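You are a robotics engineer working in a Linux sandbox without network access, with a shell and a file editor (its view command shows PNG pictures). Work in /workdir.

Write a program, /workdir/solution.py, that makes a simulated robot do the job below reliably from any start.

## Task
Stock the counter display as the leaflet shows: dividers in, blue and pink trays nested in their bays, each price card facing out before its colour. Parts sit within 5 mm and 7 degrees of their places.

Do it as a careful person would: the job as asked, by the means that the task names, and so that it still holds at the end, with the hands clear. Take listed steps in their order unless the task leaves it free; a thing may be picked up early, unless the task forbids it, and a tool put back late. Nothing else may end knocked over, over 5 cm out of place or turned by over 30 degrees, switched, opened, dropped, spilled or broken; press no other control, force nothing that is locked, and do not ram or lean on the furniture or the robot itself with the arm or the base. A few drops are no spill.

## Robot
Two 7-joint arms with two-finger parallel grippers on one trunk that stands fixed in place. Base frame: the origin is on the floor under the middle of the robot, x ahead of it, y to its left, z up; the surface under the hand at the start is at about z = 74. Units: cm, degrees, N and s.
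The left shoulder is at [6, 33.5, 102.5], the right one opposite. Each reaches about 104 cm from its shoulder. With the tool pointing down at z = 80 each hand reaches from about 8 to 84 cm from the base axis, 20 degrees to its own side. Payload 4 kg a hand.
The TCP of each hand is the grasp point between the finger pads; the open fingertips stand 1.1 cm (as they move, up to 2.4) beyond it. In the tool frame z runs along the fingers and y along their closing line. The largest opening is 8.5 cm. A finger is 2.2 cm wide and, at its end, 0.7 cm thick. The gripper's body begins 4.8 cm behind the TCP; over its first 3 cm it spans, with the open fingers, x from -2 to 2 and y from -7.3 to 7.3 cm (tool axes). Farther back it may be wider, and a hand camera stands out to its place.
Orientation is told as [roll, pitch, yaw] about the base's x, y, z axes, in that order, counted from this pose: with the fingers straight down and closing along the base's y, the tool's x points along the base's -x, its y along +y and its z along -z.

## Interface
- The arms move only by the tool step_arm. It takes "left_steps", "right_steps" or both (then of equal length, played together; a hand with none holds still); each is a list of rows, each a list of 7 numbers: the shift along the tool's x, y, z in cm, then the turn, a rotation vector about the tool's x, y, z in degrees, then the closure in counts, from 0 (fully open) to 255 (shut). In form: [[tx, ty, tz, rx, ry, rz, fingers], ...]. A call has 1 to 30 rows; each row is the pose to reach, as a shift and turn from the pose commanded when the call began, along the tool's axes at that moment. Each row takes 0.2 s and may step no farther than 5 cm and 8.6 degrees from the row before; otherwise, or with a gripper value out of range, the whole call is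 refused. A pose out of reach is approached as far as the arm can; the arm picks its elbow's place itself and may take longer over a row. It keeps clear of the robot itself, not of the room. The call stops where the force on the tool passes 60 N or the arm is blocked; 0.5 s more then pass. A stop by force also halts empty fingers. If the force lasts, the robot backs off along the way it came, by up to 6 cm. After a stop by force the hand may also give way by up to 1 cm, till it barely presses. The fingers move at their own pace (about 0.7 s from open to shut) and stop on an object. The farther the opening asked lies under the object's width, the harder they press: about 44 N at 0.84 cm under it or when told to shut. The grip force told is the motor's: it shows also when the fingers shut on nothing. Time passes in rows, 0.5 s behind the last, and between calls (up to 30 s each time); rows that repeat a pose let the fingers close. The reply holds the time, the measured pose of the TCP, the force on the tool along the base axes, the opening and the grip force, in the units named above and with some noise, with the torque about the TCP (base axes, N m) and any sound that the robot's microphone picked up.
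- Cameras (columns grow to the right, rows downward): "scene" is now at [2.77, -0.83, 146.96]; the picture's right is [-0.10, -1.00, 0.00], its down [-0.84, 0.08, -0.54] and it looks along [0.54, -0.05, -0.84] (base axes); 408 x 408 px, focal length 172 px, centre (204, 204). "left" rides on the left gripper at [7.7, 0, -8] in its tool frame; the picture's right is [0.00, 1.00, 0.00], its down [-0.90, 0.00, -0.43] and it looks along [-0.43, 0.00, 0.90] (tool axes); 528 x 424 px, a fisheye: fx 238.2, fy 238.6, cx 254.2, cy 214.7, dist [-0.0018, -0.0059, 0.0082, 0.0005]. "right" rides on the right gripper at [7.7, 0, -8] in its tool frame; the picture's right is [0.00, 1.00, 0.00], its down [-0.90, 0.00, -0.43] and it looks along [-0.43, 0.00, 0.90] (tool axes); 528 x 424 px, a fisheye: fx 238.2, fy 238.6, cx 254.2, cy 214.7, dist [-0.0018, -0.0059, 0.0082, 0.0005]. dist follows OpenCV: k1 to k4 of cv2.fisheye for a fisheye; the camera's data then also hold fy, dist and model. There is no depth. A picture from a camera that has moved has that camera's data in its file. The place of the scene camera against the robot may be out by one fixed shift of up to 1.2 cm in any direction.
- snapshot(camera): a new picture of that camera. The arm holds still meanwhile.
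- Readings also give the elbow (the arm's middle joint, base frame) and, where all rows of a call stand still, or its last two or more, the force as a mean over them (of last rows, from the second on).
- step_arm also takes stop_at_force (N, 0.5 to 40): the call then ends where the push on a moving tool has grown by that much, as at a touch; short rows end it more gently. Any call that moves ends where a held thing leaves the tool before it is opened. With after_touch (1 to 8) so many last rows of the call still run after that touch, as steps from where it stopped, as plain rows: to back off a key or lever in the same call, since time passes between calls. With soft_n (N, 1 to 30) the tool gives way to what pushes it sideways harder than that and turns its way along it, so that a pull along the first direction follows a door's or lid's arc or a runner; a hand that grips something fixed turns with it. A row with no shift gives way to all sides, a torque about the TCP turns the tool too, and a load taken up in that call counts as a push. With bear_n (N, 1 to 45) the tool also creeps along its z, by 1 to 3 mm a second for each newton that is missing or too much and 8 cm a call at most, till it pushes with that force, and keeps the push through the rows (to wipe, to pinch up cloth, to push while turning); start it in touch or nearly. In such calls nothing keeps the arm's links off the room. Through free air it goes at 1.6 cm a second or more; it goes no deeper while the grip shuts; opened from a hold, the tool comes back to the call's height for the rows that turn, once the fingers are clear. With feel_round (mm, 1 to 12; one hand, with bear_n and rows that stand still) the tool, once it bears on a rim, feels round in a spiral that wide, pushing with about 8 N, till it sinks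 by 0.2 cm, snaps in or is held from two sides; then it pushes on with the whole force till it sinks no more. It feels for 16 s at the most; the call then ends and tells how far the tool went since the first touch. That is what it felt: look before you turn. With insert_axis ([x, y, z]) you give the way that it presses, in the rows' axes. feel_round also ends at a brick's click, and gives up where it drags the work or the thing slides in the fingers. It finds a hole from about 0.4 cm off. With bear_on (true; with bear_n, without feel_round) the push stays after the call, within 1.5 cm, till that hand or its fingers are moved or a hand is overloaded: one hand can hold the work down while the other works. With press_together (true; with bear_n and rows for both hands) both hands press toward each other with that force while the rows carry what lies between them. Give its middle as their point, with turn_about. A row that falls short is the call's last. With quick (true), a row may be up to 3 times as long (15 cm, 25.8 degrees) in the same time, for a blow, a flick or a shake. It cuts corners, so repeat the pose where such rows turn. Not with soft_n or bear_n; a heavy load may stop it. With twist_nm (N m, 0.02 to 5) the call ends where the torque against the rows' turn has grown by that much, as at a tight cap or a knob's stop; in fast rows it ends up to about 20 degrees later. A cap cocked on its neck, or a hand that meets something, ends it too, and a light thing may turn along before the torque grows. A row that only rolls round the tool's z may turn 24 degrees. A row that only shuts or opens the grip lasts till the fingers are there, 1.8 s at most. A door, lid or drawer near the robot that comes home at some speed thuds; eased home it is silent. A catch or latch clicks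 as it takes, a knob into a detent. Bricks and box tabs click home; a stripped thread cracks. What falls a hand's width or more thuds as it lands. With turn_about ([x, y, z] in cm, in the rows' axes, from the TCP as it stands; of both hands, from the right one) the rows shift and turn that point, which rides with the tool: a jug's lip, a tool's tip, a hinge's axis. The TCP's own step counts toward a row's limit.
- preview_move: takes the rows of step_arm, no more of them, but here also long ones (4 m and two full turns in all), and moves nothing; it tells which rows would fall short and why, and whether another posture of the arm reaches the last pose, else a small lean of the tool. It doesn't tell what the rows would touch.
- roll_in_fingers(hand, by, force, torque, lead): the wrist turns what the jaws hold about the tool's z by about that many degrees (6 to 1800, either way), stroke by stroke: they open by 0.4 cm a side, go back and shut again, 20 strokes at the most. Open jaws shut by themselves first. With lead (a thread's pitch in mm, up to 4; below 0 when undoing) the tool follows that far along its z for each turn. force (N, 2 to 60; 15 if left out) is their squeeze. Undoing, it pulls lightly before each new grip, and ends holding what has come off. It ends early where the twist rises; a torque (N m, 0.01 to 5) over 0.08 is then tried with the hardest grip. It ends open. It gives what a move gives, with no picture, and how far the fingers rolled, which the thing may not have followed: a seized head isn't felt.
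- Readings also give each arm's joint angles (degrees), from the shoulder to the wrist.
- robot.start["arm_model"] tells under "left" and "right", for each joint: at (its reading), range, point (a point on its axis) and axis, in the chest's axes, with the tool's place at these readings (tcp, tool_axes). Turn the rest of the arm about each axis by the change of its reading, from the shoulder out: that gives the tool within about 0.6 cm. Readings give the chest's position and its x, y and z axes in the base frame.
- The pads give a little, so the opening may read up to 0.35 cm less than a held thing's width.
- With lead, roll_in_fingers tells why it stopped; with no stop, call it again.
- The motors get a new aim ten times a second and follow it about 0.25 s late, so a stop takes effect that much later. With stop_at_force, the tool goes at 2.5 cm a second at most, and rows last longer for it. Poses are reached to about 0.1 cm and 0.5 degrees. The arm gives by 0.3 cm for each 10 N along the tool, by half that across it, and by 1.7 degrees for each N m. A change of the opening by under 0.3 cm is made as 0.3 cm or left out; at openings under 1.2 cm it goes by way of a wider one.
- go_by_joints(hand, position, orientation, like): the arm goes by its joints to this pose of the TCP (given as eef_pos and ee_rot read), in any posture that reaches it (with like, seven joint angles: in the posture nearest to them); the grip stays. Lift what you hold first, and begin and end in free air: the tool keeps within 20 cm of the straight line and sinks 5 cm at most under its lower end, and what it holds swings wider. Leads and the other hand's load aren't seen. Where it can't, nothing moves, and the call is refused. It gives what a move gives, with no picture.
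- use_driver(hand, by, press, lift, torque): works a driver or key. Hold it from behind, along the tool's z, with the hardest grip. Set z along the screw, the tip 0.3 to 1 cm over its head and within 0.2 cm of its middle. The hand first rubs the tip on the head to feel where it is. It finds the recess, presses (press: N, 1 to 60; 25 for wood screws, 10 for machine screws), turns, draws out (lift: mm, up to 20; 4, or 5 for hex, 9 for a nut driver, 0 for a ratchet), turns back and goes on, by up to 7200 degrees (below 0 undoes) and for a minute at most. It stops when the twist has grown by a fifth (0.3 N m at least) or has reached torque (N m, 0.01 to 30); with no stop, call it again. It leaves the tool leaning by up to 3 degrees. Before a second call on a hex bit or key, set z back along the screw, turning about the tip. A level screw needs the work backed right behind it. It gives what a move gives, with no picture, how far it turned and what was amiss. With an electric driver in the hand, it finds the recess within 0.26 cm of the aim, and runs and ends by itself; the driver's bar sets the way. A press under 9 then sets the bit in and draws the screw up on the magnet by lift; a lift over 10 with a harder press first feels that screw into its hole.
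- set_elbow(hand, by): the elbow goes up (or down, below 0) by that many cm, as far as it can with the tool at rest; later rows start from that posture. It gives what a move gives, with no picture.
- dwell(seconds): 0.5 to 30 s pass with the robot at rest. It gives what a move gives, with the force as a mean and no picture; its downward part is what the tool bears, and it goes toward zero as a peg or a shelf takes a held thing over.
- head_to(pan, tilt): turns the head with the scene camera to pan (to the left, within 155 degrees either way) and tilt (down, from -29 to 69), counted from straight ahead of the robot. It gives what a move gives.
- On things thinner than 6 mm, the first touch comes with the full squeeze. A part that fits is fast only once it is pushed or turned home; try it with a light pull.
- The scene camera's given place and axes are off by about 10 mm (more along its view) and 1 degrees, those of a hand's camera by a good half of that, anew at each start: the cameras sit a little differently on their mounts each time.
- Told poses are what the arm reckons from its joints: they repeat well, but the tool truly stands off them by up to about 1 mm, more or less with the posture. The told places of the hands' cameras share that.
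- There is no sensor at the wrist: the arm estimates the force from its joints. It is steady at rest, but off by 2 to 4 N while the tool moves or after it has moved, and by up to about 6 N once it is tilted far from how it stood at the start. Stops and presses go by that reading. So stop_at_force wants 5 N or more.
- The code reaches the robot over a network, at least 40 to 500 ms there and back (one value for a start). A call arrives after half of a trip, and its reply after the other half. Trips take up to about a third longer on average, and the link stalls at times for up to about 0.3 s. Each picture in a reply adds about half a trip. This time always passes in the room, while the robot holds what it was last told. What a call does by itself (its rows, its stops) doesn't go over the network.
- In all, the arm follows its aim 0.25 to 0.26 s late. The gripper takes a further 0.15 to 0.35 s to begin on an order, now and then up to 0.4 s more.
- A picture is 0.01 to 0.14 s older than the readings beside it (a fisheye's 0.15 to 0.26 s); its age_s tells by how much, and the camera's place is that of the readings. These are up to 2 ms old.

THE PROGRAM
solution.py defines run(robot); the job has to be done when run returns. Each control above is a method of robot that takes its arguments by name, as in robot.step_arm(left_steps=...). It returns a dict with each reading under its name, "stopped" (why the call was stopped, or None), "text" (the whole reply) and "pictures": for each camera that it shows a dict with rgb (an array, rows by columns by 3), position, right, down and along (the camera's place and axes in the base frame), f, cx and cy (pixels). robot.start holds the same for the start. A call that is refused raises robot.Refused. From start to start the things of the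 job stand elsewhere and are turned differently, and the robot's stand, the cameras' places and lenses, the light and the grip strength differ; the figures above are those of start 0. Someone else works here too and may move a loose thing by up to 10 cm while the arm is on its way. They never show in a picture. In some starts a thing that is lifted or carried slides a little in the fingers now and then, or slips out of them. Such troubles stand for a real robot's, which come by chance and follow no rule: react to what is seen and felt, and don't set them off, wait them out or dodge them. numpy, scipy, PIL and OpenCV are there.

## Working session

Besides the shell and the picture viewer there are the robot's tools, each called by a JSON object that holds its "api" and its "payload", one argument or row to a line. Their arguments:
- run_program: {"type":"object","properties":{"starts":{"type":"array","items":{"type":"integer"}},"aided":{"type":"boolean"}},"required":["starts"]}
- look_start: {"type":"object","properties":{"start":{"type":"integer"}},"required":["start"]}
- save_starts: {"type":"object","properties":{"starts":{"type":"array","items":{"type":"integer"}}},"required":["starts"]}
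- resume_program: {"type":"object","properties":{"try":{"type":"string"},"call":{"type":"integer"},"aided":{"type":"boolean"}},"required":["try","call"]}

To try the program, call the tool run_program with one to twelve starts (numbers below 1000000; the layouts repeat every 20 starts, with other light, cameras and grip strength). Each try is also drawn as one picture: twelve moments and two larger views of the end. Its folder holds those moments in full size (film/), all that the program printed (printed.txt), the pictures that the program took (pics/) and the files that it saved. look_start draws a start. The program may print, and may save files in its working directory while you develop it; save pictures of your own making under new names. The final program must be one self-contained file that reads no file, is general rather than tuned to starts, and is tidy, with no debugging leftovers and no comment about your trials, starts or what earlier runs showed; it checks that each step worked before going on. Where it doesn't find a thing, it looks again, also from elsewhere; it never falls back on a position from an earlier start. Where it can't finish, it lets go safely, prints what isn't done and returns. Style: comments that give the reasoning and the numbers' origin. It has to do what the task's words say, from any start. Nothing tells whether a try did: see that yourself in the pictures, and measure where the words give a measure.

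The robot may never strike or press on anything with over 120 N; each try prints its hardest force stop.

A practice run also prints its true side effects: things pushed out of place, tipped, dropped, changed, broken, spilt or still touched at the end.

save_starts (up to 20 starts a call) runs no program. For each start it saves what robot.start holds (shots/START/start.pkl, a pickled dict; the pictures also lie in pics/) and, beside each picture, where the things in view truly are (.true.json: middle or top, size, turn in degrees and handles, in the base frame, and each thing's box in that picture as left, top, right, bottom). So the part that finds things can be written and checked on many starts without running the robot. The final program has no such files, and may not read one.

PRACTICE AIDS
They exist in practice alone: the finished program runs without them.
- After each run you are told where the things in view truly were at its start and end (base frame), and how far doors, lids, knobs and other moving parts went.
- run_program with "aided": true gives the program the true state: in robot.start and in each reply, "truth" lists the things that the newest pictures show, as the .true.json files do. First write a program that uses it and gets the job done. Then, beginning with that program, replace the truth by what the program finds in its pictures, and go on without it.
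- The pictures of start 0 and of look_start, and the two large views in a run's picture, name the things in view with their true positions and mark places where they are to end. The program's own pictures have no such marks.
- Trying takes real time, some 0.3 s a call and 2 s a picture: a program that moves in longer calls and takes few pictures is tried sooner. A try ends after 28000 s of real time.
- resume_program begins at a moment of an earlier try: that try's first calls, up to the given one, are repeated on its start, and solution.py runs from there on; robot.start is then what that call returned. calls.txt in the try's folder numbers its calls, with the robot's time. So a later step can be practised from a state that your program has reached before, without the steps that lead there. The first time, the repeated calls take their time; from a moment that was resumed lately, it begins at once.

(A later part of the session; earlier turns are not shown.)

```bash
cd /workdir; cat src/c_arm.py; cat dev.py; cat off.py; cat mont.py; cat truth.py; cat solution.py
```

```text
# ---------------------------------------------------------------- arms

class Trouble(Exception):
    """A step did not go as planned."""


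# The hand camera's told place in the tool frame; it looks 25.5 degrees toward the fingers.
CAMERA = pose((7.7, 0, -8)) @ pose(turn=(0, -25.5, 0)) @ pose(turn=(0, 0, 90))
UPPER_ARM, FOREARM, WRIST = 42.1, 31.4, 31.0       # link lengths from the arm model; WRIST is joint 6 to the TCP


def tool_pose(xyz, yaw, lean=0.0):
    """Tool pose with the fingers down, turned by yaw, then leant so that the camera looks farther ahead."""
    return flat(*xyz, yaw) @ pose(turn=(0, -lean, 0)) @ DOWN


def counts(opening):
    """Closure that gives this opening (measured: 100 -> 5.2 cm, 200 -> 1.9 cm, 230 -> 0.8 cm)."""
    return float(np.interp(opening, [0, 0.8, 1.9, 5.2, 8.5], [255, 230, 200, 100, 0]))


def swing_and_yaw(T):
    """Splits the tool's orientation into a turn about the vertical and the swing that follows it."""
    axis = np.cross([0, 0, -1], T[:3, 2])
    swing = unit(axis) * np.degrees(np.arctan2(norm(axis), -T[2, 2]))
    return swing, heading(pose(turn=-swing) @ T @ DOWN)


class Arm:
    def __init__(self, robot, name):
        self.robot, self.name = robot, name
        self.side = 1 if name == "left" else -1
        self.shoulder = np.array([6.0, 33.5 * self.side, 102.5])
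        self.mount = np.eye(4)      # the camera's true place against its told one
        self.closure = 0.0
        self.read(robot.start)

    def read(self, reply):
        self.reply = reply
        self.tool = pose(reply[self.name + "_eef_pos"])
        self.tool[:3, :3] = Rotation.from_euler("xyz", reply[self.name + "_ee_rot"], degrees=True).as_matrix()
        self.tool = self.tool @ DOWN
        self.opening = reply[self.name + "_opening"]
        self.force = np.array(reply[self.name + "_contact_force"])
        self.joints = np.array(reply[self.name + "_joint angles"])
        self.elbow = np.array(reply[self.name + "_elbow"])

    def posture(self, T):
        """Elbow, wrist and the angles of joints 4, 6 and 7 for tool pose T, with the elbow as high as it goes."""
        wrist = T[:3, 3] - WRIST * T[:3, 2]
        span = norm(wrist - self.shoulder)
        along = (wrist - self.shoulder) / span
        bend = np.arccos(np.clip((span ** 2 - UPPER_ARM ** 2 - FOREARM ** 2) / (2 * UPPER_ARM * FOREARM), -1, 1))
        rise = np.arctan2(FOREARM * np.sin(bend), UPPER_ARM + FOREARM * np.cos(bend))
        elbow = self.shoulder + UPPER_ARM * (np.cos(rise) * along + np.sin(rise) * unit([0, 0, 1] - along[2] * along))
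        forearm = unit(wrist - elbow)
        hinge = np.cross(forearm, T[:3, 2])
        joint6 = np.arctan2(norm(hinge), forearm @ T[:3, 2])
        joint7 = np.arctan2(-self.side * (hinge @ T[:3, 0]), -(hinge @ T[:3, 1]))
        return elbow, wrist, np.degrees([bend, joint6, joint7])

    def play(self, poses, **options):
        """Runs through tool poses, 30 to a call. Rows count from the pose as read, so errors never add up."""
        for first in range(0, len(poses), 30):
            back = inv(self.tool)
            rows = [[*map(float, six(back @ T)), self.closure] for T in poses[first:first + 30]]
            self.read(self.robot.step_arm(**{self.name + "_steps": rows}, **options))
            if self.reply["stopped"] or "out of reach" in self.reply["text"]:
                return False
        return True

    def line(self, start, goal, step=3.5, long_way=False):
        """Poses along a straight line, eased at both ends. The turn goes the way that joint 7 has room for."""
        (swing0, yaw0), (swing1, yaw1) = swing_and_yaw(start), swing_and_yaw(goal)
        turn = wrap(yaw1 - yaw0)
        if long_way:
            turn -= np.copysign(360, turn)
        shift = goal[:3, 3] - start[:3, 3]
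        rows = int(np.ceil(1.3 * max(norm(shift) / step, (abs(turn) + norm(swing1 - swing0)) / 8.0, 0.1)))
        t = np.arange(1, rows + 1) / rows
        t = t - 0.28 * np.sin(2 * np.pi * t) / (2 * np.pi)
        return [pose(start[:3, 3] + k * shift, swing0 + k * (swing1 - swing0)) @ flat(0, 0, 0, yaw0 + k * turn) @ DOWN
                for k in t]

    def winding(self, path):
        """Joint 7 along a path, counted on from its reading (it ends at 175 degrees either way)."""
        angles = np.unwrap([self.posture(T)[2][2] for T in [self.tool, *path]], period=360)
        return angles + 360 * np.round((self.joints[6] - angles[0]) / 360)

    def move(self, goal, step=3.5, settle=0, **options):
        path = self.line(self.tool, goal, step)
        if abs(self.winding(path)[-1]) > 185:
            path = self.line(self.tool, goal, step, long_way=True)
        return self.play(path + [goal] * settle, **options)

    def grip(self, opening, rows=4):
        self.closure = counts(opening)
        self.read(self.robot.step_arm(**{self.name + "_steps": [[0, 0, 0, 0, 0, 0, self.closure]] * rows}))


def aim(target, distance, yaw, lean):
    """Tool pose that puts the target on the camera's axis at this distance."""
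    T = tool_pose((0, 0, 0), yaw, lean)
    return shifted(T, np.asarray(target) - apply(T @ CAMERA, (0, 0, distance)))
import glob,json,pickle,time
for f in sorted(glob.glob('src/[a-y]_*.py')): exec(compile(open(f).read(),f,'exec'))
import off
from mont import mont
np.set_printoptions(precision=3,suppress=True,linewidth=170)
class FakeArm:
    def __init__(s,name): s.name=name;s.mount=np.eye(4)
def draw(view,bodies,scene=(),k=2,crop=None,allpts=False):
    im=cv2.resize(view.rgb[...,::-1].astype('u1'),None,fx=k,fy=k,interpolation=cv2.INTER_CUBIC)
    for b in bodies:
        m=Matches(view,b,[*bodies,*scene],3);ok=m.agreeing()
        for p,o in zip(view.project(m.points),ok):
            q=((p+0.5)*k-0.5);cv2.circle(im,(int(q[0]*16),int(q[1]*16)),18,(0,255,0) if o else (0,0,255),-1,cv2.LINE_AA,4)
    if crop is not None:
        c=(view.project(np.array(crop[0],float))*k).astype(int);h=crop[1]
        im=cv2.copyMakeBorder(im,h,h,h,h,0);c=np.clip(c,0,np.array(im.shape[1::-1])-2*h);im=im[c[1]:c[1]+2*h,c[0]:c[0]+2*h]
    return im
"offline tools: load pictures, fisheye, SIFT bundle adjustment"
import json,glob,cv2,numpy as np,pickle
from scipy.spatial.transform import Rotation as Rot
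from scipy.optimize import least_squares
np.set_printoptions(precision=3,suppress=True,linewidth=160)
def load(f):
    j=json.load(open(f.replace('.png','.json')));j={k:(np.array(v) if isinstance(v,list) else v) for k,v in j.items()}
    j['rgb']=cv2.imread(f)[...,::-1].copy();j['file']=f
    return j
def pose(p,c=None):
    R=np.array([p['right'],p['down'],p['along']]).T
    U,_,V=np.linalg.svd(R);R=U@V;t=np.array(p['position'],float)
    if c is not None:
        t=t+R@c[:3];R=R@Rot.from_rotvec(c[3:6],degrees=True).as_matrix()
    return R,t
def proj(p,X,c=None):
    R,t=pose(p,c);Y=(np.asarray(X)-t)@R
    if 'dist' not in p: return np.stack([p['f']*Y[...,0]/Y[...,2]+p['cx'],p['f']*Y[...,1]/Y[...,2]+p['cy']],-1)
    r=np.hypot(Y[...,0],Y[...,1])+1e-12;th=np.arctan2(r,Y[...,2]);k=p['dist'];t2=th*th
    d=th*(1+t2*(k[0]+t2*(k[1]+t2*(k[2]+t2*k[3]))))/r
    return np.stack([p['f']*d*Y[...,0]+p['cx'],p['fy']*d*Y[...,1]+p['cy']],-1)
def camray(p,uv):
    uv=np.asarray(uv,float);x=(uv[...,0]-p['cx'])/p['f'];y=(uv[...,1]-p['cy'])/p['fy'];d=np.hypot(x,y)+1e-12;th=d.copy();k=p['dist']
    for _ in range(8):
        t2=th*th;th=d/(1+t2*(k[0]+t2*(k[1]+t2*(k[2]+t2*k[3]))))
    return np.stack([np.sin(th)*x/d,np.sin(th)*y/d,np.cos(th)],-1)
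def ray(p,uv,c=None):
    R,t=pose(p,c);return t,camray(p,uv)@R.T
def rect(p,c,o,u,v,w,h,s):
    "picture resampled on the plane o+a*u+b*v, a in 0..w, b in 0..h, s px per cm"
    a,b=np.meshgrid(np.arange(int(w*s))/s,np.arange(int(h*s))/s)
    X=np.array(o,float)+a[...,None]*np.array(u,float)+b[...,None]*np.array(v,float)
    m=proj(p,X,c).astype('f4');return cv2.remap(p['rgb'][...,::-1].copy(),m[...,0],m[...,1],cv2.INTER_CUBIC)
def grid(im,s,a0,b0,da=1,db=1,step=1):
    im=im.copy();h,w=im.shape[:2]
    for k in np.arange(0,w/s,step):
        x=int(round(k*s));cv2.line(im,(x,0),(x,8),(0,255,255),1);cv2.putText(im,'%g'%round(a0+da*k,2),(x+2,20),0,0.4,(0,255,255),1)
        for j in np.arange(0,h/s,step): cv2.drawMarker(im,(x,int(round(j*s))),(0,255,255),0,3,1)
    for k in np.arange(0,h/s,step):
        y=int(round(k*s));cv2.putText(im,'%g'%round(b0+db*k,2),(2,y+4),0,0.4,(0,255,255),1)
    return im
import sys,cv2,numpy as np
def mont(files,out,cols=2,scale=1.5,rot=True,crop=None):
    ims=[]
    for f in files:
        i=cv2.imread(f) if isinstance(f,str) else f
        if crop: i=i[crop[1]:crop[3],crop[0]:crop[2]]
        if rot: i=np.ascontiguousarray(i[::-1,::-1])
        ims.append(cv2.resize(i,None,fx=scale,fy=scale,interpolation=cv2.INTER_CUBIC))
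    h=max(i.shape[0] for i in ims);w=max(i.shape[1] for i in ims)
    ims=[cv2.copyMakeBorder(i,0,h-i.shape[0],0,w-i.shape[1],0) for i in ims]
    while len(ims)%cols: ims.append(ims[0]*0)
    cv2.imwrite(out,np.vstack([np.hstack(ims[k:k+cols]) for k in range(0,len(ims),cols)]))
import json,glob
def truth(s,d=None):
    T={}
    for c in ['scene','left','right']:
        j=json.load(open(f'shots/{s}/pics/000_{c}.true.json'))
        for t in j['things']:
            T[(t['name'],tuple(t['centre']))]=t
    return sorted(T.values(),key=lambda t:t['name'])
if __name__=='__main__':
    for s in range(20):
        print('---',s)
        for t in truth(s):
            print('  ',t['name'],t['centre'],t['size'],t['yaw'],t['tilt'],{k:v for k,v in t.items() if k not in('name','centre','size','yaw','tilt','box')})
import itertools

import cv2
import numpy as np
from numpy.lib.stride_tricks import sliding_window_view
from scipy.ndimage import gaussian_filter1d
from scipy.spatial import ConvexHull
from scipy.spatial.transform import Rotation

inv = np.linalg.inv
norm = np.linalg.norm


# ---------------------------------------------------------------- poses (4 x 4 matrices; cm and degrees)

def pose(xyz=(0, 0, 0), turn=(0, 0, 0)):
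    """The pose with this origin and this rotation vector."""
    T = np.eye(4)
    T[:3, :3] = Rotation.from_rotvec(np.asarray(turn, float), degrees=True).as_matrix()
    T[:3, 3] = xyz
    return T


def flat(x, y, z, yaw=0.0):
    return pose((x, y, z), (0, 0, yaw))


def shifted(T, by):
    """T moved along the base's axes."""
    return pose(by) @ T


def six(T):
    """Shift and rotation vector of a pose."""
    return np.r_[T[:3, 3], Rotation.from_matrix(T[:3, :3]).as_rotvec(degrees=True)]


def apply(T, points):
    return np.asarray(points, float) @ T[:3, :3].T + T[:3, 3]


def heading(T):
    return np.degrees(np.arctan2(T[1, 0], T[0, 0]))


def wrap(angle, period=360.0):
    return (angle + period / 2) % period - period / 2


def unit(v):
    return v / (norm(v, axis=-1, keepdims=True) + 1e-12)


DOWN = np.diag([-1.0, 1.0, -1.0, 1.0])      # the tool's axes at orientation [0, 0, 0]


# ---------------------------------------------------------------- arms

class Trouble(Exception):
    """A step did not go as planned."""


# The hand camera's told place in the tool frame; it looks 25.5 degrees toward the fingers.
CAMERA = pose((7.7, 0, -8)) @ pose(turn=(0, -25.5, 0)) @ pose(turn=(0, 0, 90))
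UPPER_ARM, FOREARM, WRIST = 42.1, 31.4, 31.0       # link lengths from the arm model; WRIST is joint 6 to the TCP


def tool_pose(xyz, yaw, lean=0.0):
    """Tool pose with the fingers down, turned by yaw, then leant so that the camera looks farther ahead."""
    return flat(*xyz, yaw) @ pose(turn=(0, -lean, 0)) @ DOWN


def counts(opening):
    """Closure that gives this opening (measured: 100 -> 5.2 cm, 200 -> 1.9 cm, 230 -> 0.8 cm)."""
    return float(np.interp(opening, [0, 0.8, 1.9, 5.2, 8.5], [255, 230, 200, 100, 0]))


def swing_and_yaw(T):
    """Splits the tool's orientation into a turn about the vertical and the swing that follows it."""
    axis = np.cross([0, 0, -1], T[:3, 2])
    swing = unit(axis) * np.degrees(np.arctan2(norm(axis), -T[2, 2]))
    return swing, heading(pose(turn=-swing) @ T @ DOWN)


class Arm:
    def __init__(self, robot, name):
        self.robot, self.name = robot, name
        self.side = 1 if name == "left" else -1
        self.shoulder = np.array([6.0, 33.5 * self.side, 102.5])
        self.mount = np.eye(4)      # the camera's true place against its told one
        self.closure = 0.0
        self.read(robot.start)

    def read(self, reply):
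        self.reply = reply
        self.tool = pose(reply[self.name + "_eef_pos"])
        self.tool[:3, :3] = Rotation.from_euler("xyz", reply[self.name + "_ee_rot"], degrees=True).as_matrix()
        self.tool = self.tool @ DOWN
        self.opening = reply[self.name + "_opening"]
        self.force = np.array(reply[self.name + "_contact_force"])
        self.joints = np.array(reply[self.name + "_joint angles"])
        self.elbow = np.array(reply[self.name + "_elbow"])

    def posture(self, T):
        """Elbow, wrist and the angles of joints 4, 6 and 7 for tool pose T, with the elbow as high as it goes."""
        wrist = T[:3, 3] - WRIST * T[:3, 2]
        span = norm(wrist - self.shoulder)
        along = (wrist - self.shoulder) / span
        bend = np.arccos(np.clip((span ** 2 - UPPER_ARM ** 2 - FOREARM ** 2) / (2 * UPPER_ARM * FOREARM), -1, 1))
        rise = np.arctan2(FOREARM * np.sin(bend), UPPER_ARM + FOREARM * np.cos(bend))
        elbow = self.shoulder + UPPER_ARM * (np.cos(rise) * along + np.sin(rise) * unit([0, 0, 1] - along[2] * along))
        forearm = unit(wrist - elbow)
        hinge = np.cross(forearm, T[:3, 2])
        joint6 = np.arctan2(norm(hinge), forearm @ T[:3, 2])
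        joint7 = np.arctan2(-self.side * (hinge @ T[:3, 0]), -(hinge @ T[:3, 1]))
        return elbow, wrist, np.degrees([bend, joint6, joint7])

    def play(self, poses, **options):
        """Runs through tool poses, 30 to a call. Rows count from the pose as read, so errors never add up."""
        for first in range(0, len(poses), 30):
            back = inv(self.tool)
            rows = [[*map(float, six(back @ T)), self.closure] for T in poses[first:first + 30]]
            self.read(self.robot.step_arm(**{self.name + "_steps": rows}, **options))
            if self.reply["stopped"] or "out of reach" in self.reply["text"]:
                return False
        return True

    def line(self, start, goal, step=3.5, long_way=False):
        """Poses along a straight line, eased at both ends. The turn goes the way that joint 7 has room for."""
        (swing0, yaw0), (swing1, yaw1) = swing_and_yaw(start), swing_and_yaw(goal)
        turn = wrap(yaw1 - yaw0)
        if long_way:
            turn -= np.copysign(360, turn)
        shift = goal[:3, 3] - start[:3, 3]
        rows = int(np.ceil(1.3 * max(norm(shift) / step, (abs(turn) + norm(swing1 - swing0)) / 8.0, 0.1)))
        t = np.arange(1, rows + 1) / rows
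        t = t - 0.28 * np.sin(2 * np.pi * t) / (2 * np.pi)
        return [pose(start[:3, 3] + k * shift, swing0 + k * (swing1 - swing0)) @ flat(0, 0, 0, yaw0 + k * turn) @ DOWN
                for k in t]

    def winding(self, path):
        """Joint 7 along a path, counted on from its reading (it ends at 175 degrees either way)."""
        angles = np.unwrap([self.posture(T)[2][2] for T in [self.tool, *path]], period=360)
        return angles + 360 * np.round((self.joints[6] - angles[0]) / 360)

    def move(self, goal, step=3.5, settle=0, **options):
        path = self.line(self.tool, goal, step)
        if abs(self.winding(path)[-1]) > 185:
            path = self.line(self.tool, goal, step, long_way=True)
        return self.play(path + [goal] * settle, **options)

    def grip(self, opening, rows=4):
        self.closure = counts(opening)
        self.read(self.robot.step_arm(**{self.name + "_steps": [[0, 0, 0, 0, 0, 0, self.closure]] * rows}))


def aim(target, distance, yaw, lean):
    """Tool pose that puts the target on the camera's axis at this distance."""
    T = tool_pose((0, 0, 0), yaw, lean)
    return shifted(T, np.asarray(target) - apply(T @ CAMERA, (0, 0, distance)))
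def run(robot):
    np.set_printoptions(precision=2,suppress=True)
    L=Arm(robot,'left');R=Arm(robot,'right')
    D=flat(58,-12,74)
    def st(tag,a,T=None): print(tag,'t',a.reply['time'],'err',None if T is None else six(inv(T)@a.tool),'F',a.force,'open',a.opening,a.reply[a.name+'_gripper_force'],a.reply['stopped'],[l for l in a.reply['text'].split('\n') if ':' not in l or 'sound' in l or 'heard' in l])
    def up(T,d): return shifted(T,(0,0,d))
    def truth(name,near):
        r=robot.snapshot(camera='left');print('   ',[(t['centre'],t['yaw'],t['tilt']) for t in r['truth'] if t['name']==name and norm(np.array(t['centre'][:2])-near)<14])
    L.move(aim((54,-12,78),33,270,38))
    def job(P,G,goal,op,drop,name,force=6,lift=9):
        R.grip(op,1)
        R.move(up(P@G,14));R.move(up(P@G,3),settle=2);R.move(P@G,step=1.5,settle=2);st('at',R,P@G)
        R.grip(0);st('grip',R,P@G);R.move(up(P@G,lift),settle=2);st('lift',R,up(P@G,lift));robot.snapshot(camera='right')
        T=goal@G
        R.move(up(T,7));R.move(up(T,drop),settle=2);st('hover',R,up(T,drop))
        for k in range(2): R.move(up(T,drop),settle=1);st('hover',R,up(T,drop))
        robot.snapshot(camera='right');truth(name,goal[:2,3])
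        return T
    G=tool_pose((0,0,5.0),0)
    for P,y in((flat(43.2,-18.79,74,101.3),-12.8),(flat(34.95,-18.29,74,91.7),0)):
        T=job(P,G,D@flat(0,y,2.2),1.8,1.7,'shelf divider')
        R.move(up(T,-0.4),step=0.5,stop_at_force=6);st('down',R,T)
        R.grip(1.6);st('open',R,T);R.move(up(T,10));truth('shelf divider',(58,-12))
    G=pose((-7.65,0,3.55),(0,-28,0))@tool_pose((0,0,1.3),-90)
    for k,P in enumerate((flat(45.7,-37.5,74,12),flat(63.9,-34.7,74,-2),flat(38.24,-54.7,74,-93.2))):
        T=job(P,G,D@flat(0,-6.4,2.2+0.45*k),2.0,2.5,'snack tray',lift=10)
        R.move(up(T,-0.4),step=0.5,stop_at_force=5);st('down',R,T);truth('snack tray',(58,-18))
        R.move(up(R.tool,0.2));R.grip(2.2);st('open',R,T);truth('snack tray',(58,-18));R.move(R.tool@pose((0,0,-4)));R.move(up(R.tool,8));truth('snack tray',(58,-18))
    G=tool_pose((0,0,4.6+1.2),-90)
    T=job(flat(60.6,-50.2,74.8,22),G,D@flat(-10.06,-6.4,0.6),1.6,3.2,'price card')
    R.move(up(T,-0.6),step=0.5,stop_at_force=5);st('down',R,T)
    R.grip(1.0);st('open',R,T);R.move(up(T,10));truth('price card',(48,-18))
```

```bash
cd /workdir; cat t5.py t6.py t7.py t8.py t9.py; ls runs runs/* | head -80
```

```text
from dev import *
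def P(k,h='right'): return off.load(f'runs/005_start1/pics/{k:03d}_{h}.png')
def display(q):
    G=(150,150,147);D=(105,105,108);K=(75,75,78)
    S=[box((-q['in'],q['in']),(-14.5,14.5),(0,q['deck']),G),
       box((-q['out'],-q['in']),(-14.5,14.5),(0,q['lip']),(165,163,158)),
       box((q['in'],q['out']),(-14.5,14.5),(0,10),(165,163,158)),
       box((q['in']-.02,q['in']),(-q['gy'],q['gy']),(q['g0'],q['g1']),(60,140,85))]
    w=q['slot']/2;c=q['sy']
    for xs in((-q['in'],-q['rail']),(q['rail'],q['in'])):
        for ys in((-14.5,-c-w),(-c+w,-w),(w,c-w),(c+w,14.5)): S.append(box(xs,ys,(q['deck'],q['top']),D))
    for y in(-q['py'],q['py']):
        f=-q['out']
        for s in(-1,1):
            S.append(box((f-q['pg'],f),(y+s*q['pi'],y+s*q['po']),(q['pb'],q['pt']),K))
            S.append(box((f-q['pf'],f-q['pg']),(y+s*q['pl'],y+s*q['po']),(q['pb'],q['pt']),K))
        S.append(box((f-q['pf'],f),(y-q['pl'],y+q['pl']),(q['pb'],q['pm']),K))
    return Shape(S,0.45)
def shapefit(make,q,names,views,bodies,scene,unknowns,it=4,reach=3):
    for _ in range(it):
        sh=make(q)
        for b in bodies:b.shape=sh
        D=[]
        for n in names:
            s2=make({**q,n:q[n]+0.004})
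            from scipy.spatial import cKDTree
            d,i=cKDTree(np.hstack([s2.points,abs(s2.tangents)])).query(np.hstack([sh.points,abs(sh.tangents)]))
            dd=(s2.points[i]-sh.points)/0.004;dd[d>0.02]=0;D.append(dd)
        D=np.array(D)
        M=[Matches(v,b,scene,reach) for v in views for b in bodies]
        sl=[np.hstack([f.slopes(m) for f in unknowns]+[np.einsum('knc,nc->nk',D[:,m.index]@m.body.T[:3,:3].T,m.gradient)]) for m in M]
        J=np.vstack(sl);st=np.r_[np.concatenate([f.sigma for f in unknowns]),[0.1]*len(names)]**-2.;so=np.r_[np.concatenate([f.value for f in unknowns]),[0]*len(names)]
        ch=np.zeros(len(so))
        for sp in np.geomspace(reach,0.8,6):
            s,sc=np.hstack([m.nearest(x@ch,sp) for m,x in zip(M,sl)])
            w=2*sc**4/(1+(2*(s-J@ch)/sp)**2)**2
            N=J.T@(w[:,None]*J)+np.diag(st);ch=np.linalg.solve(N,J.T@(w*s)-st*so)
        k=6*len(unknowns)
        for f,b in zip(unknowns,ch[:k].reshape(-1,6)): f.step(b)
        for n,c in zip(names,ch[k:]): q[n]+=c
        sd=np.sqrt(np.diag(np.linalg.inv(N)))[k:]
    print({n:(round(float(q[n]),3),round(float(e),3)) for n,e in zip(names,sd)},'med',np.median(abs(s-J@ch)[sc>.6]),(sc>.6).mean())
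    for b in bodies:b.shape=make(q)
if __name__=='__main__':
    q={'in':9.55,'out':9.8,'deck':2.0,'lip':3.2,'top':3.2,'slot':.5,'sy':12.8,'rail':8.45,'gy':14.4,'g0':7.,'g1':9.9,'py':6.4,'pg':.35,'pf':.5,'pi':3.1,'po':3.35,'pl':2.55,'pb':.1,'pt':2.55,'pm':.7}
    R=FakeArm('right');L=FakeArm('left')
    ks=[5,7,10,12,15,17,19,22,25,28,31,35,38,41,44,47,50,53]
    V=[View(P(k),R) for k in ks]
    VL=[View(off.load(f),L) for f in sorted(glob.glob('runs/005_start1/pics/*_left.png'))[1:]]
    d=Body(display(q),flat(58,-12,74))
    mR=Free([.6]*3+[.7]*3,V);mL=Free([.6]*3+[.7]*3,VL);fd=Free([.5,.5,.5,.01,.01,1],[d])
    U=[mR,mL,fd]+[Free([.04]*3+[.05]*3,[v]) for v in V+VL]
    t=time.time();fit(V+VL,[d],[],U,(12,5,3));print(time.time()-t,mR.value,mL.value,six(d.T))
    shapefit(display,q,list(q),V+VL,[d],[],U,6)
    print(mR.value,mL.value,six(d.T));print([agreement([v],d,[]) for v in V+VL])
    print(np.array([u.value for u in U[3:]]).std(0))
    pickle.dump((q,mR.value,mL.value,d.T,dict(zip(ks,[v.T for v in V]))),open('fit1.pkl','wb'))
    mont([draw(v,[d]) for v in (V[0],V[12],V[14],VL[-1])],'v/a.png',2,0.9)
from dev import *
q,mR,mL,DT,VT=pickle.load(open('fit1.pkl','rb'))
def P(k,h='right',r='005'):
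    v=View(off.load(f'runs/{r}_start1/pics/{k:03d}_{h}.png'))
    v.T=VT[k] if r=='005' and k in VT else v.told@pose(mR[:3],mR[3:]);return v
def st(im):
    lo,hi=np.percentile(im,(0.5,99));return (np.clip((im-lo)/(hi-lo),0,1)**0.7*255).astype('u1')
def rect(v,T,o,u,w,W,H,s,step=0.5,lab=(0,1),en=True):
    a,b=np.meshgrid(np.arange(int(W*s))/s,np.arange(int(H*s))/s)
    X=np.array(o,float)+a[...,None]*np.array(u,float)+b[...,None]*np.array(w,float)
    m=v.project(apply(T,X)).astype('f4');im=cv2.remap(v.rgb[...,::-1].copy(),m[...,0],m[...,1],cv2.INTER_CUBIC)
    return off.grid(st(im) if en else im.clip(0,255).astype('u1'),s,o[lab[0]],o[lab[1]],u[lab[0]],w[lab[1]],step)
if __name__=='__main__':
    for k in VT: print(k,apply(inv(DT),VT[k][:3,3]))
    s=110
    A=[rect(P(k),DT,[-8,y,z],[0,-1,0],[-1,0,0],8,3,s,lab=(1,0)) for k,y,z in((25,-2.5,2.76),(50,-2.5,2.76),(17,10.5,2.76),(22,-2.5,2.76),(19,4,3.4),(28,4,3.4))]
    mont(A,'v/a.png',2,1,rot=False)
from t6 import *
from t5 import shapefit,display
def tray(q,C=(110,170,205)):
    S=[box((-q['bx'],q['bx']),(-q['by'],q['by']),(0,q['fl']),C)]
    w=q['w']
    ring=[(1,1),(-1,1),(-1,-1),(1,-1)]
    for a,b in zip(ring,ring[1:]+ring[:1]):
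        S.append(Solid([(sx*(x-d),sy*(y-d),z) for sx,sy in(a,b) for d in(0,w) for x,y,z in((q['bx'],q['by'],0),(q['tx'],q['ty'],3.6))],C))
        S.append(Solid([(sx*(q['rx']-d),sy*(q['ry']-d),z) for sx,sy in(a,b) for d in(0,q['rw']) for z in(q['r0'],q['r1'])],np.array(C)*1.1))
    return Shape(S,0.5)
def divider(q):
    C=(205,203,198);L=q['L'];c=q['c']
    return Shape([Solid([(s*x,y,z) for s in(-1,1) for y in(-q['t'],q['t']) for x,z in((L,0),(L,q['H']-c),(L-0.3*c,q['H']-.3*c),(L-c,q['H']))],C),
        box((-q['fL'],q['fL']),(-q['fw'],q['fw']),(0,q['fh']),(170,168,162))],0.45)
def card(q,C=(120,175,205)):
    return Shape([box((-q['t'],q['t']),(-q['w'],q['w']),(0,q['b']),(225,225,225)),box((-q['t'],q['t']),(-q['w'],q['w']),(q['b'],q['h']),np.array(C)*1.2)],0.3)
if __name__=='__main__':
    d=Body(display(q),DT)
    V=[P(k) for k in (64,67,69,73,75)]
    qt=dict(bx=5.95,by=3.45,fl=.15,w=.15,tx=7.7,ty=5.2,rx=7.8,ry=5.3,rw=.3,r0=3.4,r1=3.7)
    t=Body(tray(qt),flat(38.3,-54.7,74,87))
    U=[Free([.5,.5,.03,.01,.01,2],[t])]+[Free([.04]*3+[.05]*3,[v]) for v in V]
    fit(V,[t],[],U,(8,4));shapefit(tray,qt,list(qt),V,[t],[],U,8,5);print(six(t.T))
    A=[draw(v,[t],crop=(t.T[:3,3],300),k=2.5) for v in (V[0],V[2],V[4])]
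    V=[P(k) for k in (47,50,53,55,58,60,64,25)]
    qd=dict(L=9.45,t=.15,H=5,c=1.,fL=7.5,fw=.9,fh=.2)
    D=[Body(divider(qd),flat(43.2,-18.8,74,101)),Body(divider(qd),flat(34.9,-18.3,74,-88))]
    U=[Free([.5,.5,.03,.01,.01,2],[x]) for x in D]+[Free([.04]*3+[.05]*3,[v]) for v in V]
    fit(V,D,[d],U,(8,4));shapefit(divider,qd,list(qd),V,D,[d,*D],U,8,5);print([six(x.T) for x in D])
    A+=[draw(v,D,[d],crop=(D[0].T[:3,3],300),k=2) for v in (V[1],V[2],V[4])]
    mont(A,'v/a.png',3,1)
    s=90
    B=[rect(P(50),D[0].T,[-10,.15,5.5],[1,0,0],[0,0,-1],20,6,s,1,(0,2),False),rect(P(69),t.T,[-7.8,6,4.2],[0,-1,0],[.29,0,-1],12,4.6,s,1,(1,2))]
    mont(B,'v/b.png',1,1,rot=False)
    pickle.dump((qt,qd),open('fit2.pkl','wb'))
from t7 import *
V=[P(k) for k in (79,81,84,86)]+[P(k,r='003') for k in (47,49)]
qc=dict(t=.1,w=2.85,b=3.1,h=4.6)
C=[Body(card(qc),flat(65.2,-48.4,74.8,22)),Body(card(qc,(215,125,150)),flat(60.6,-50.2,74.8,22))]
def block(q):
    W=(165,120,70)
    return Shape([box((-q['x'],q['x']),(-q['y'],q['y']),(0,q['z']),W)]+[box((c+s*q['g'],c+s*q['o']),(-q['y'],q['y']),(q['z'],2),W) for c in(-2.5,2.5) for s in(-1,1)],.5)
qb=dict(x=3.85,y=3.75,z=.8,g=.2,o=1.35)
B=Body(block(qb),flat(62.9,-49.3,74,22))
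U=[Free([.2,.2,.03,.01,.01,2],[B])]+[Free([.2,.2,.03,.01,2,2],[x]) for x in C]+[Free([.04]*3+[.05]*3,[v]) for v in V]
fit(V,C+[B],[],U,(5,4));shapefit(block,qb,list(qb),V,[B],C,U,5,4)
shapefit(card,qc,list(qc),V,C[:1],C+[B],U,5,4);print([six(x.T) for x in C+[B]])
A=[draw(v,C+[B],crop=(B.T[:3,3]+[0,0,2],300),k=3.5) for v in (V[0],V[2],V[4])]
mont(A,'v/a.png',3,1)
# hand
v=[P(k) for k in (91,94,96,98,101)]
T1=tool_pose((45,19,106),10);T2=tool_pose((45,19,106),90)
H=[rect(v[1],T1,[11,0,-18],[-1,0,0],[0,0,1],17,21,33,1,(0,2)),rect(v[2],T2,[0,-8,-18],[0,1,0],[0,0,1],16,21,33,1,(1,2)),rect(v[4],T2,[0,-8,-18],[0,1,0],[0,0,1],16,21,33,1,(1,2))]
mont(H,'v/b.png',3,1,rot=False)
from t7 import *
def leaf(q):
    W=(225,220,205)
    return Shape([Solid([(x+d,y,z) for d in(0,q['t']) for y in(-q['w'],q['w']) for x,z in((q['x0'],0),(q['x1'],q['h']))],W)],1.0)
ql=dict(x0=-9.6,x1=-.5,h=26.5,w=21,t=.3)
V=[P(k,r='003') for k in (5,17,19,21,24,26,29)]+[P(k) for k in (5,35,38,41)]
b=Body(leaf(ql),flat(87.8,-16.2,74,2));d=Body(display(q),DT)
U=[Free([.01,.1,.01,.01,.01,1],[b])]
for x1 in (-1,):
    ql['x1']=x1
    shapefit(leaf,ql,list(ql),V,[b],[d],U,6,25);shapefit(leaf,ql,list(ql),V,[b],[d],U,4,4)
print(six(b.T))
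up=unit(np.array([ql['x1']-ql['x0'],0,ql['h']]))
o=np.array([ql['x0'],0,0])
A=[draw(V[0],[b],[d],k=1.2),rect(V[6],b.T,o+[0,-4,0]+up*9,[0,-1,0],-up,12,8.5,100,0.5,(1,2),False)]
mont([A[0][::-1,::-1],A[1]],'v/a.png',2,1,rot=False)
# carton
v=[P(k) for k in (86,)]+[P(5,r='003'),P(14,r='003')]
def tri(obs):
    Am=np.zeros((3,3));bb=np.zeros(3)
    for vv,px in obs:
        r=vv.rays(np.array(px,float));M=np.eye(3)-np.outer(r,r);Am+=M;bb+=M@vv.T[:3,3]
    return np.linalg.solve(Am,bb)
f=lambda x,y,k,ox=0,oy=0:(527-(x-ox)/k,423-(y-oy)/k)
for a,c in (((1090,475),(1632,1082)),((1183,538),(1690,1150)),((1068,580),(1598,1180)),((1146,648),(1660,1275)),((1212,477),(1748,1082))):
    print(tri([(v[1],f(*a,2.5)),(v[2],f(*c,1.7,898,721))]))
runs:
002_start1
003_start1
004_start1
005_start1
006_start1

runs/002_start1:
pics

runs/003_start1:
calls.txt
film
film.png
pics
printed.txt
solution.py

runs/004_start1:
calls.txt
film
film.png
pics
printed.txt
solution.py

runs/005_start1:
calls.txt
film
film.png
pics
printed.txt
solution.py

runs/006_start1:
calls.txt
film
film.png
pics
printed.txt
solution.py
```

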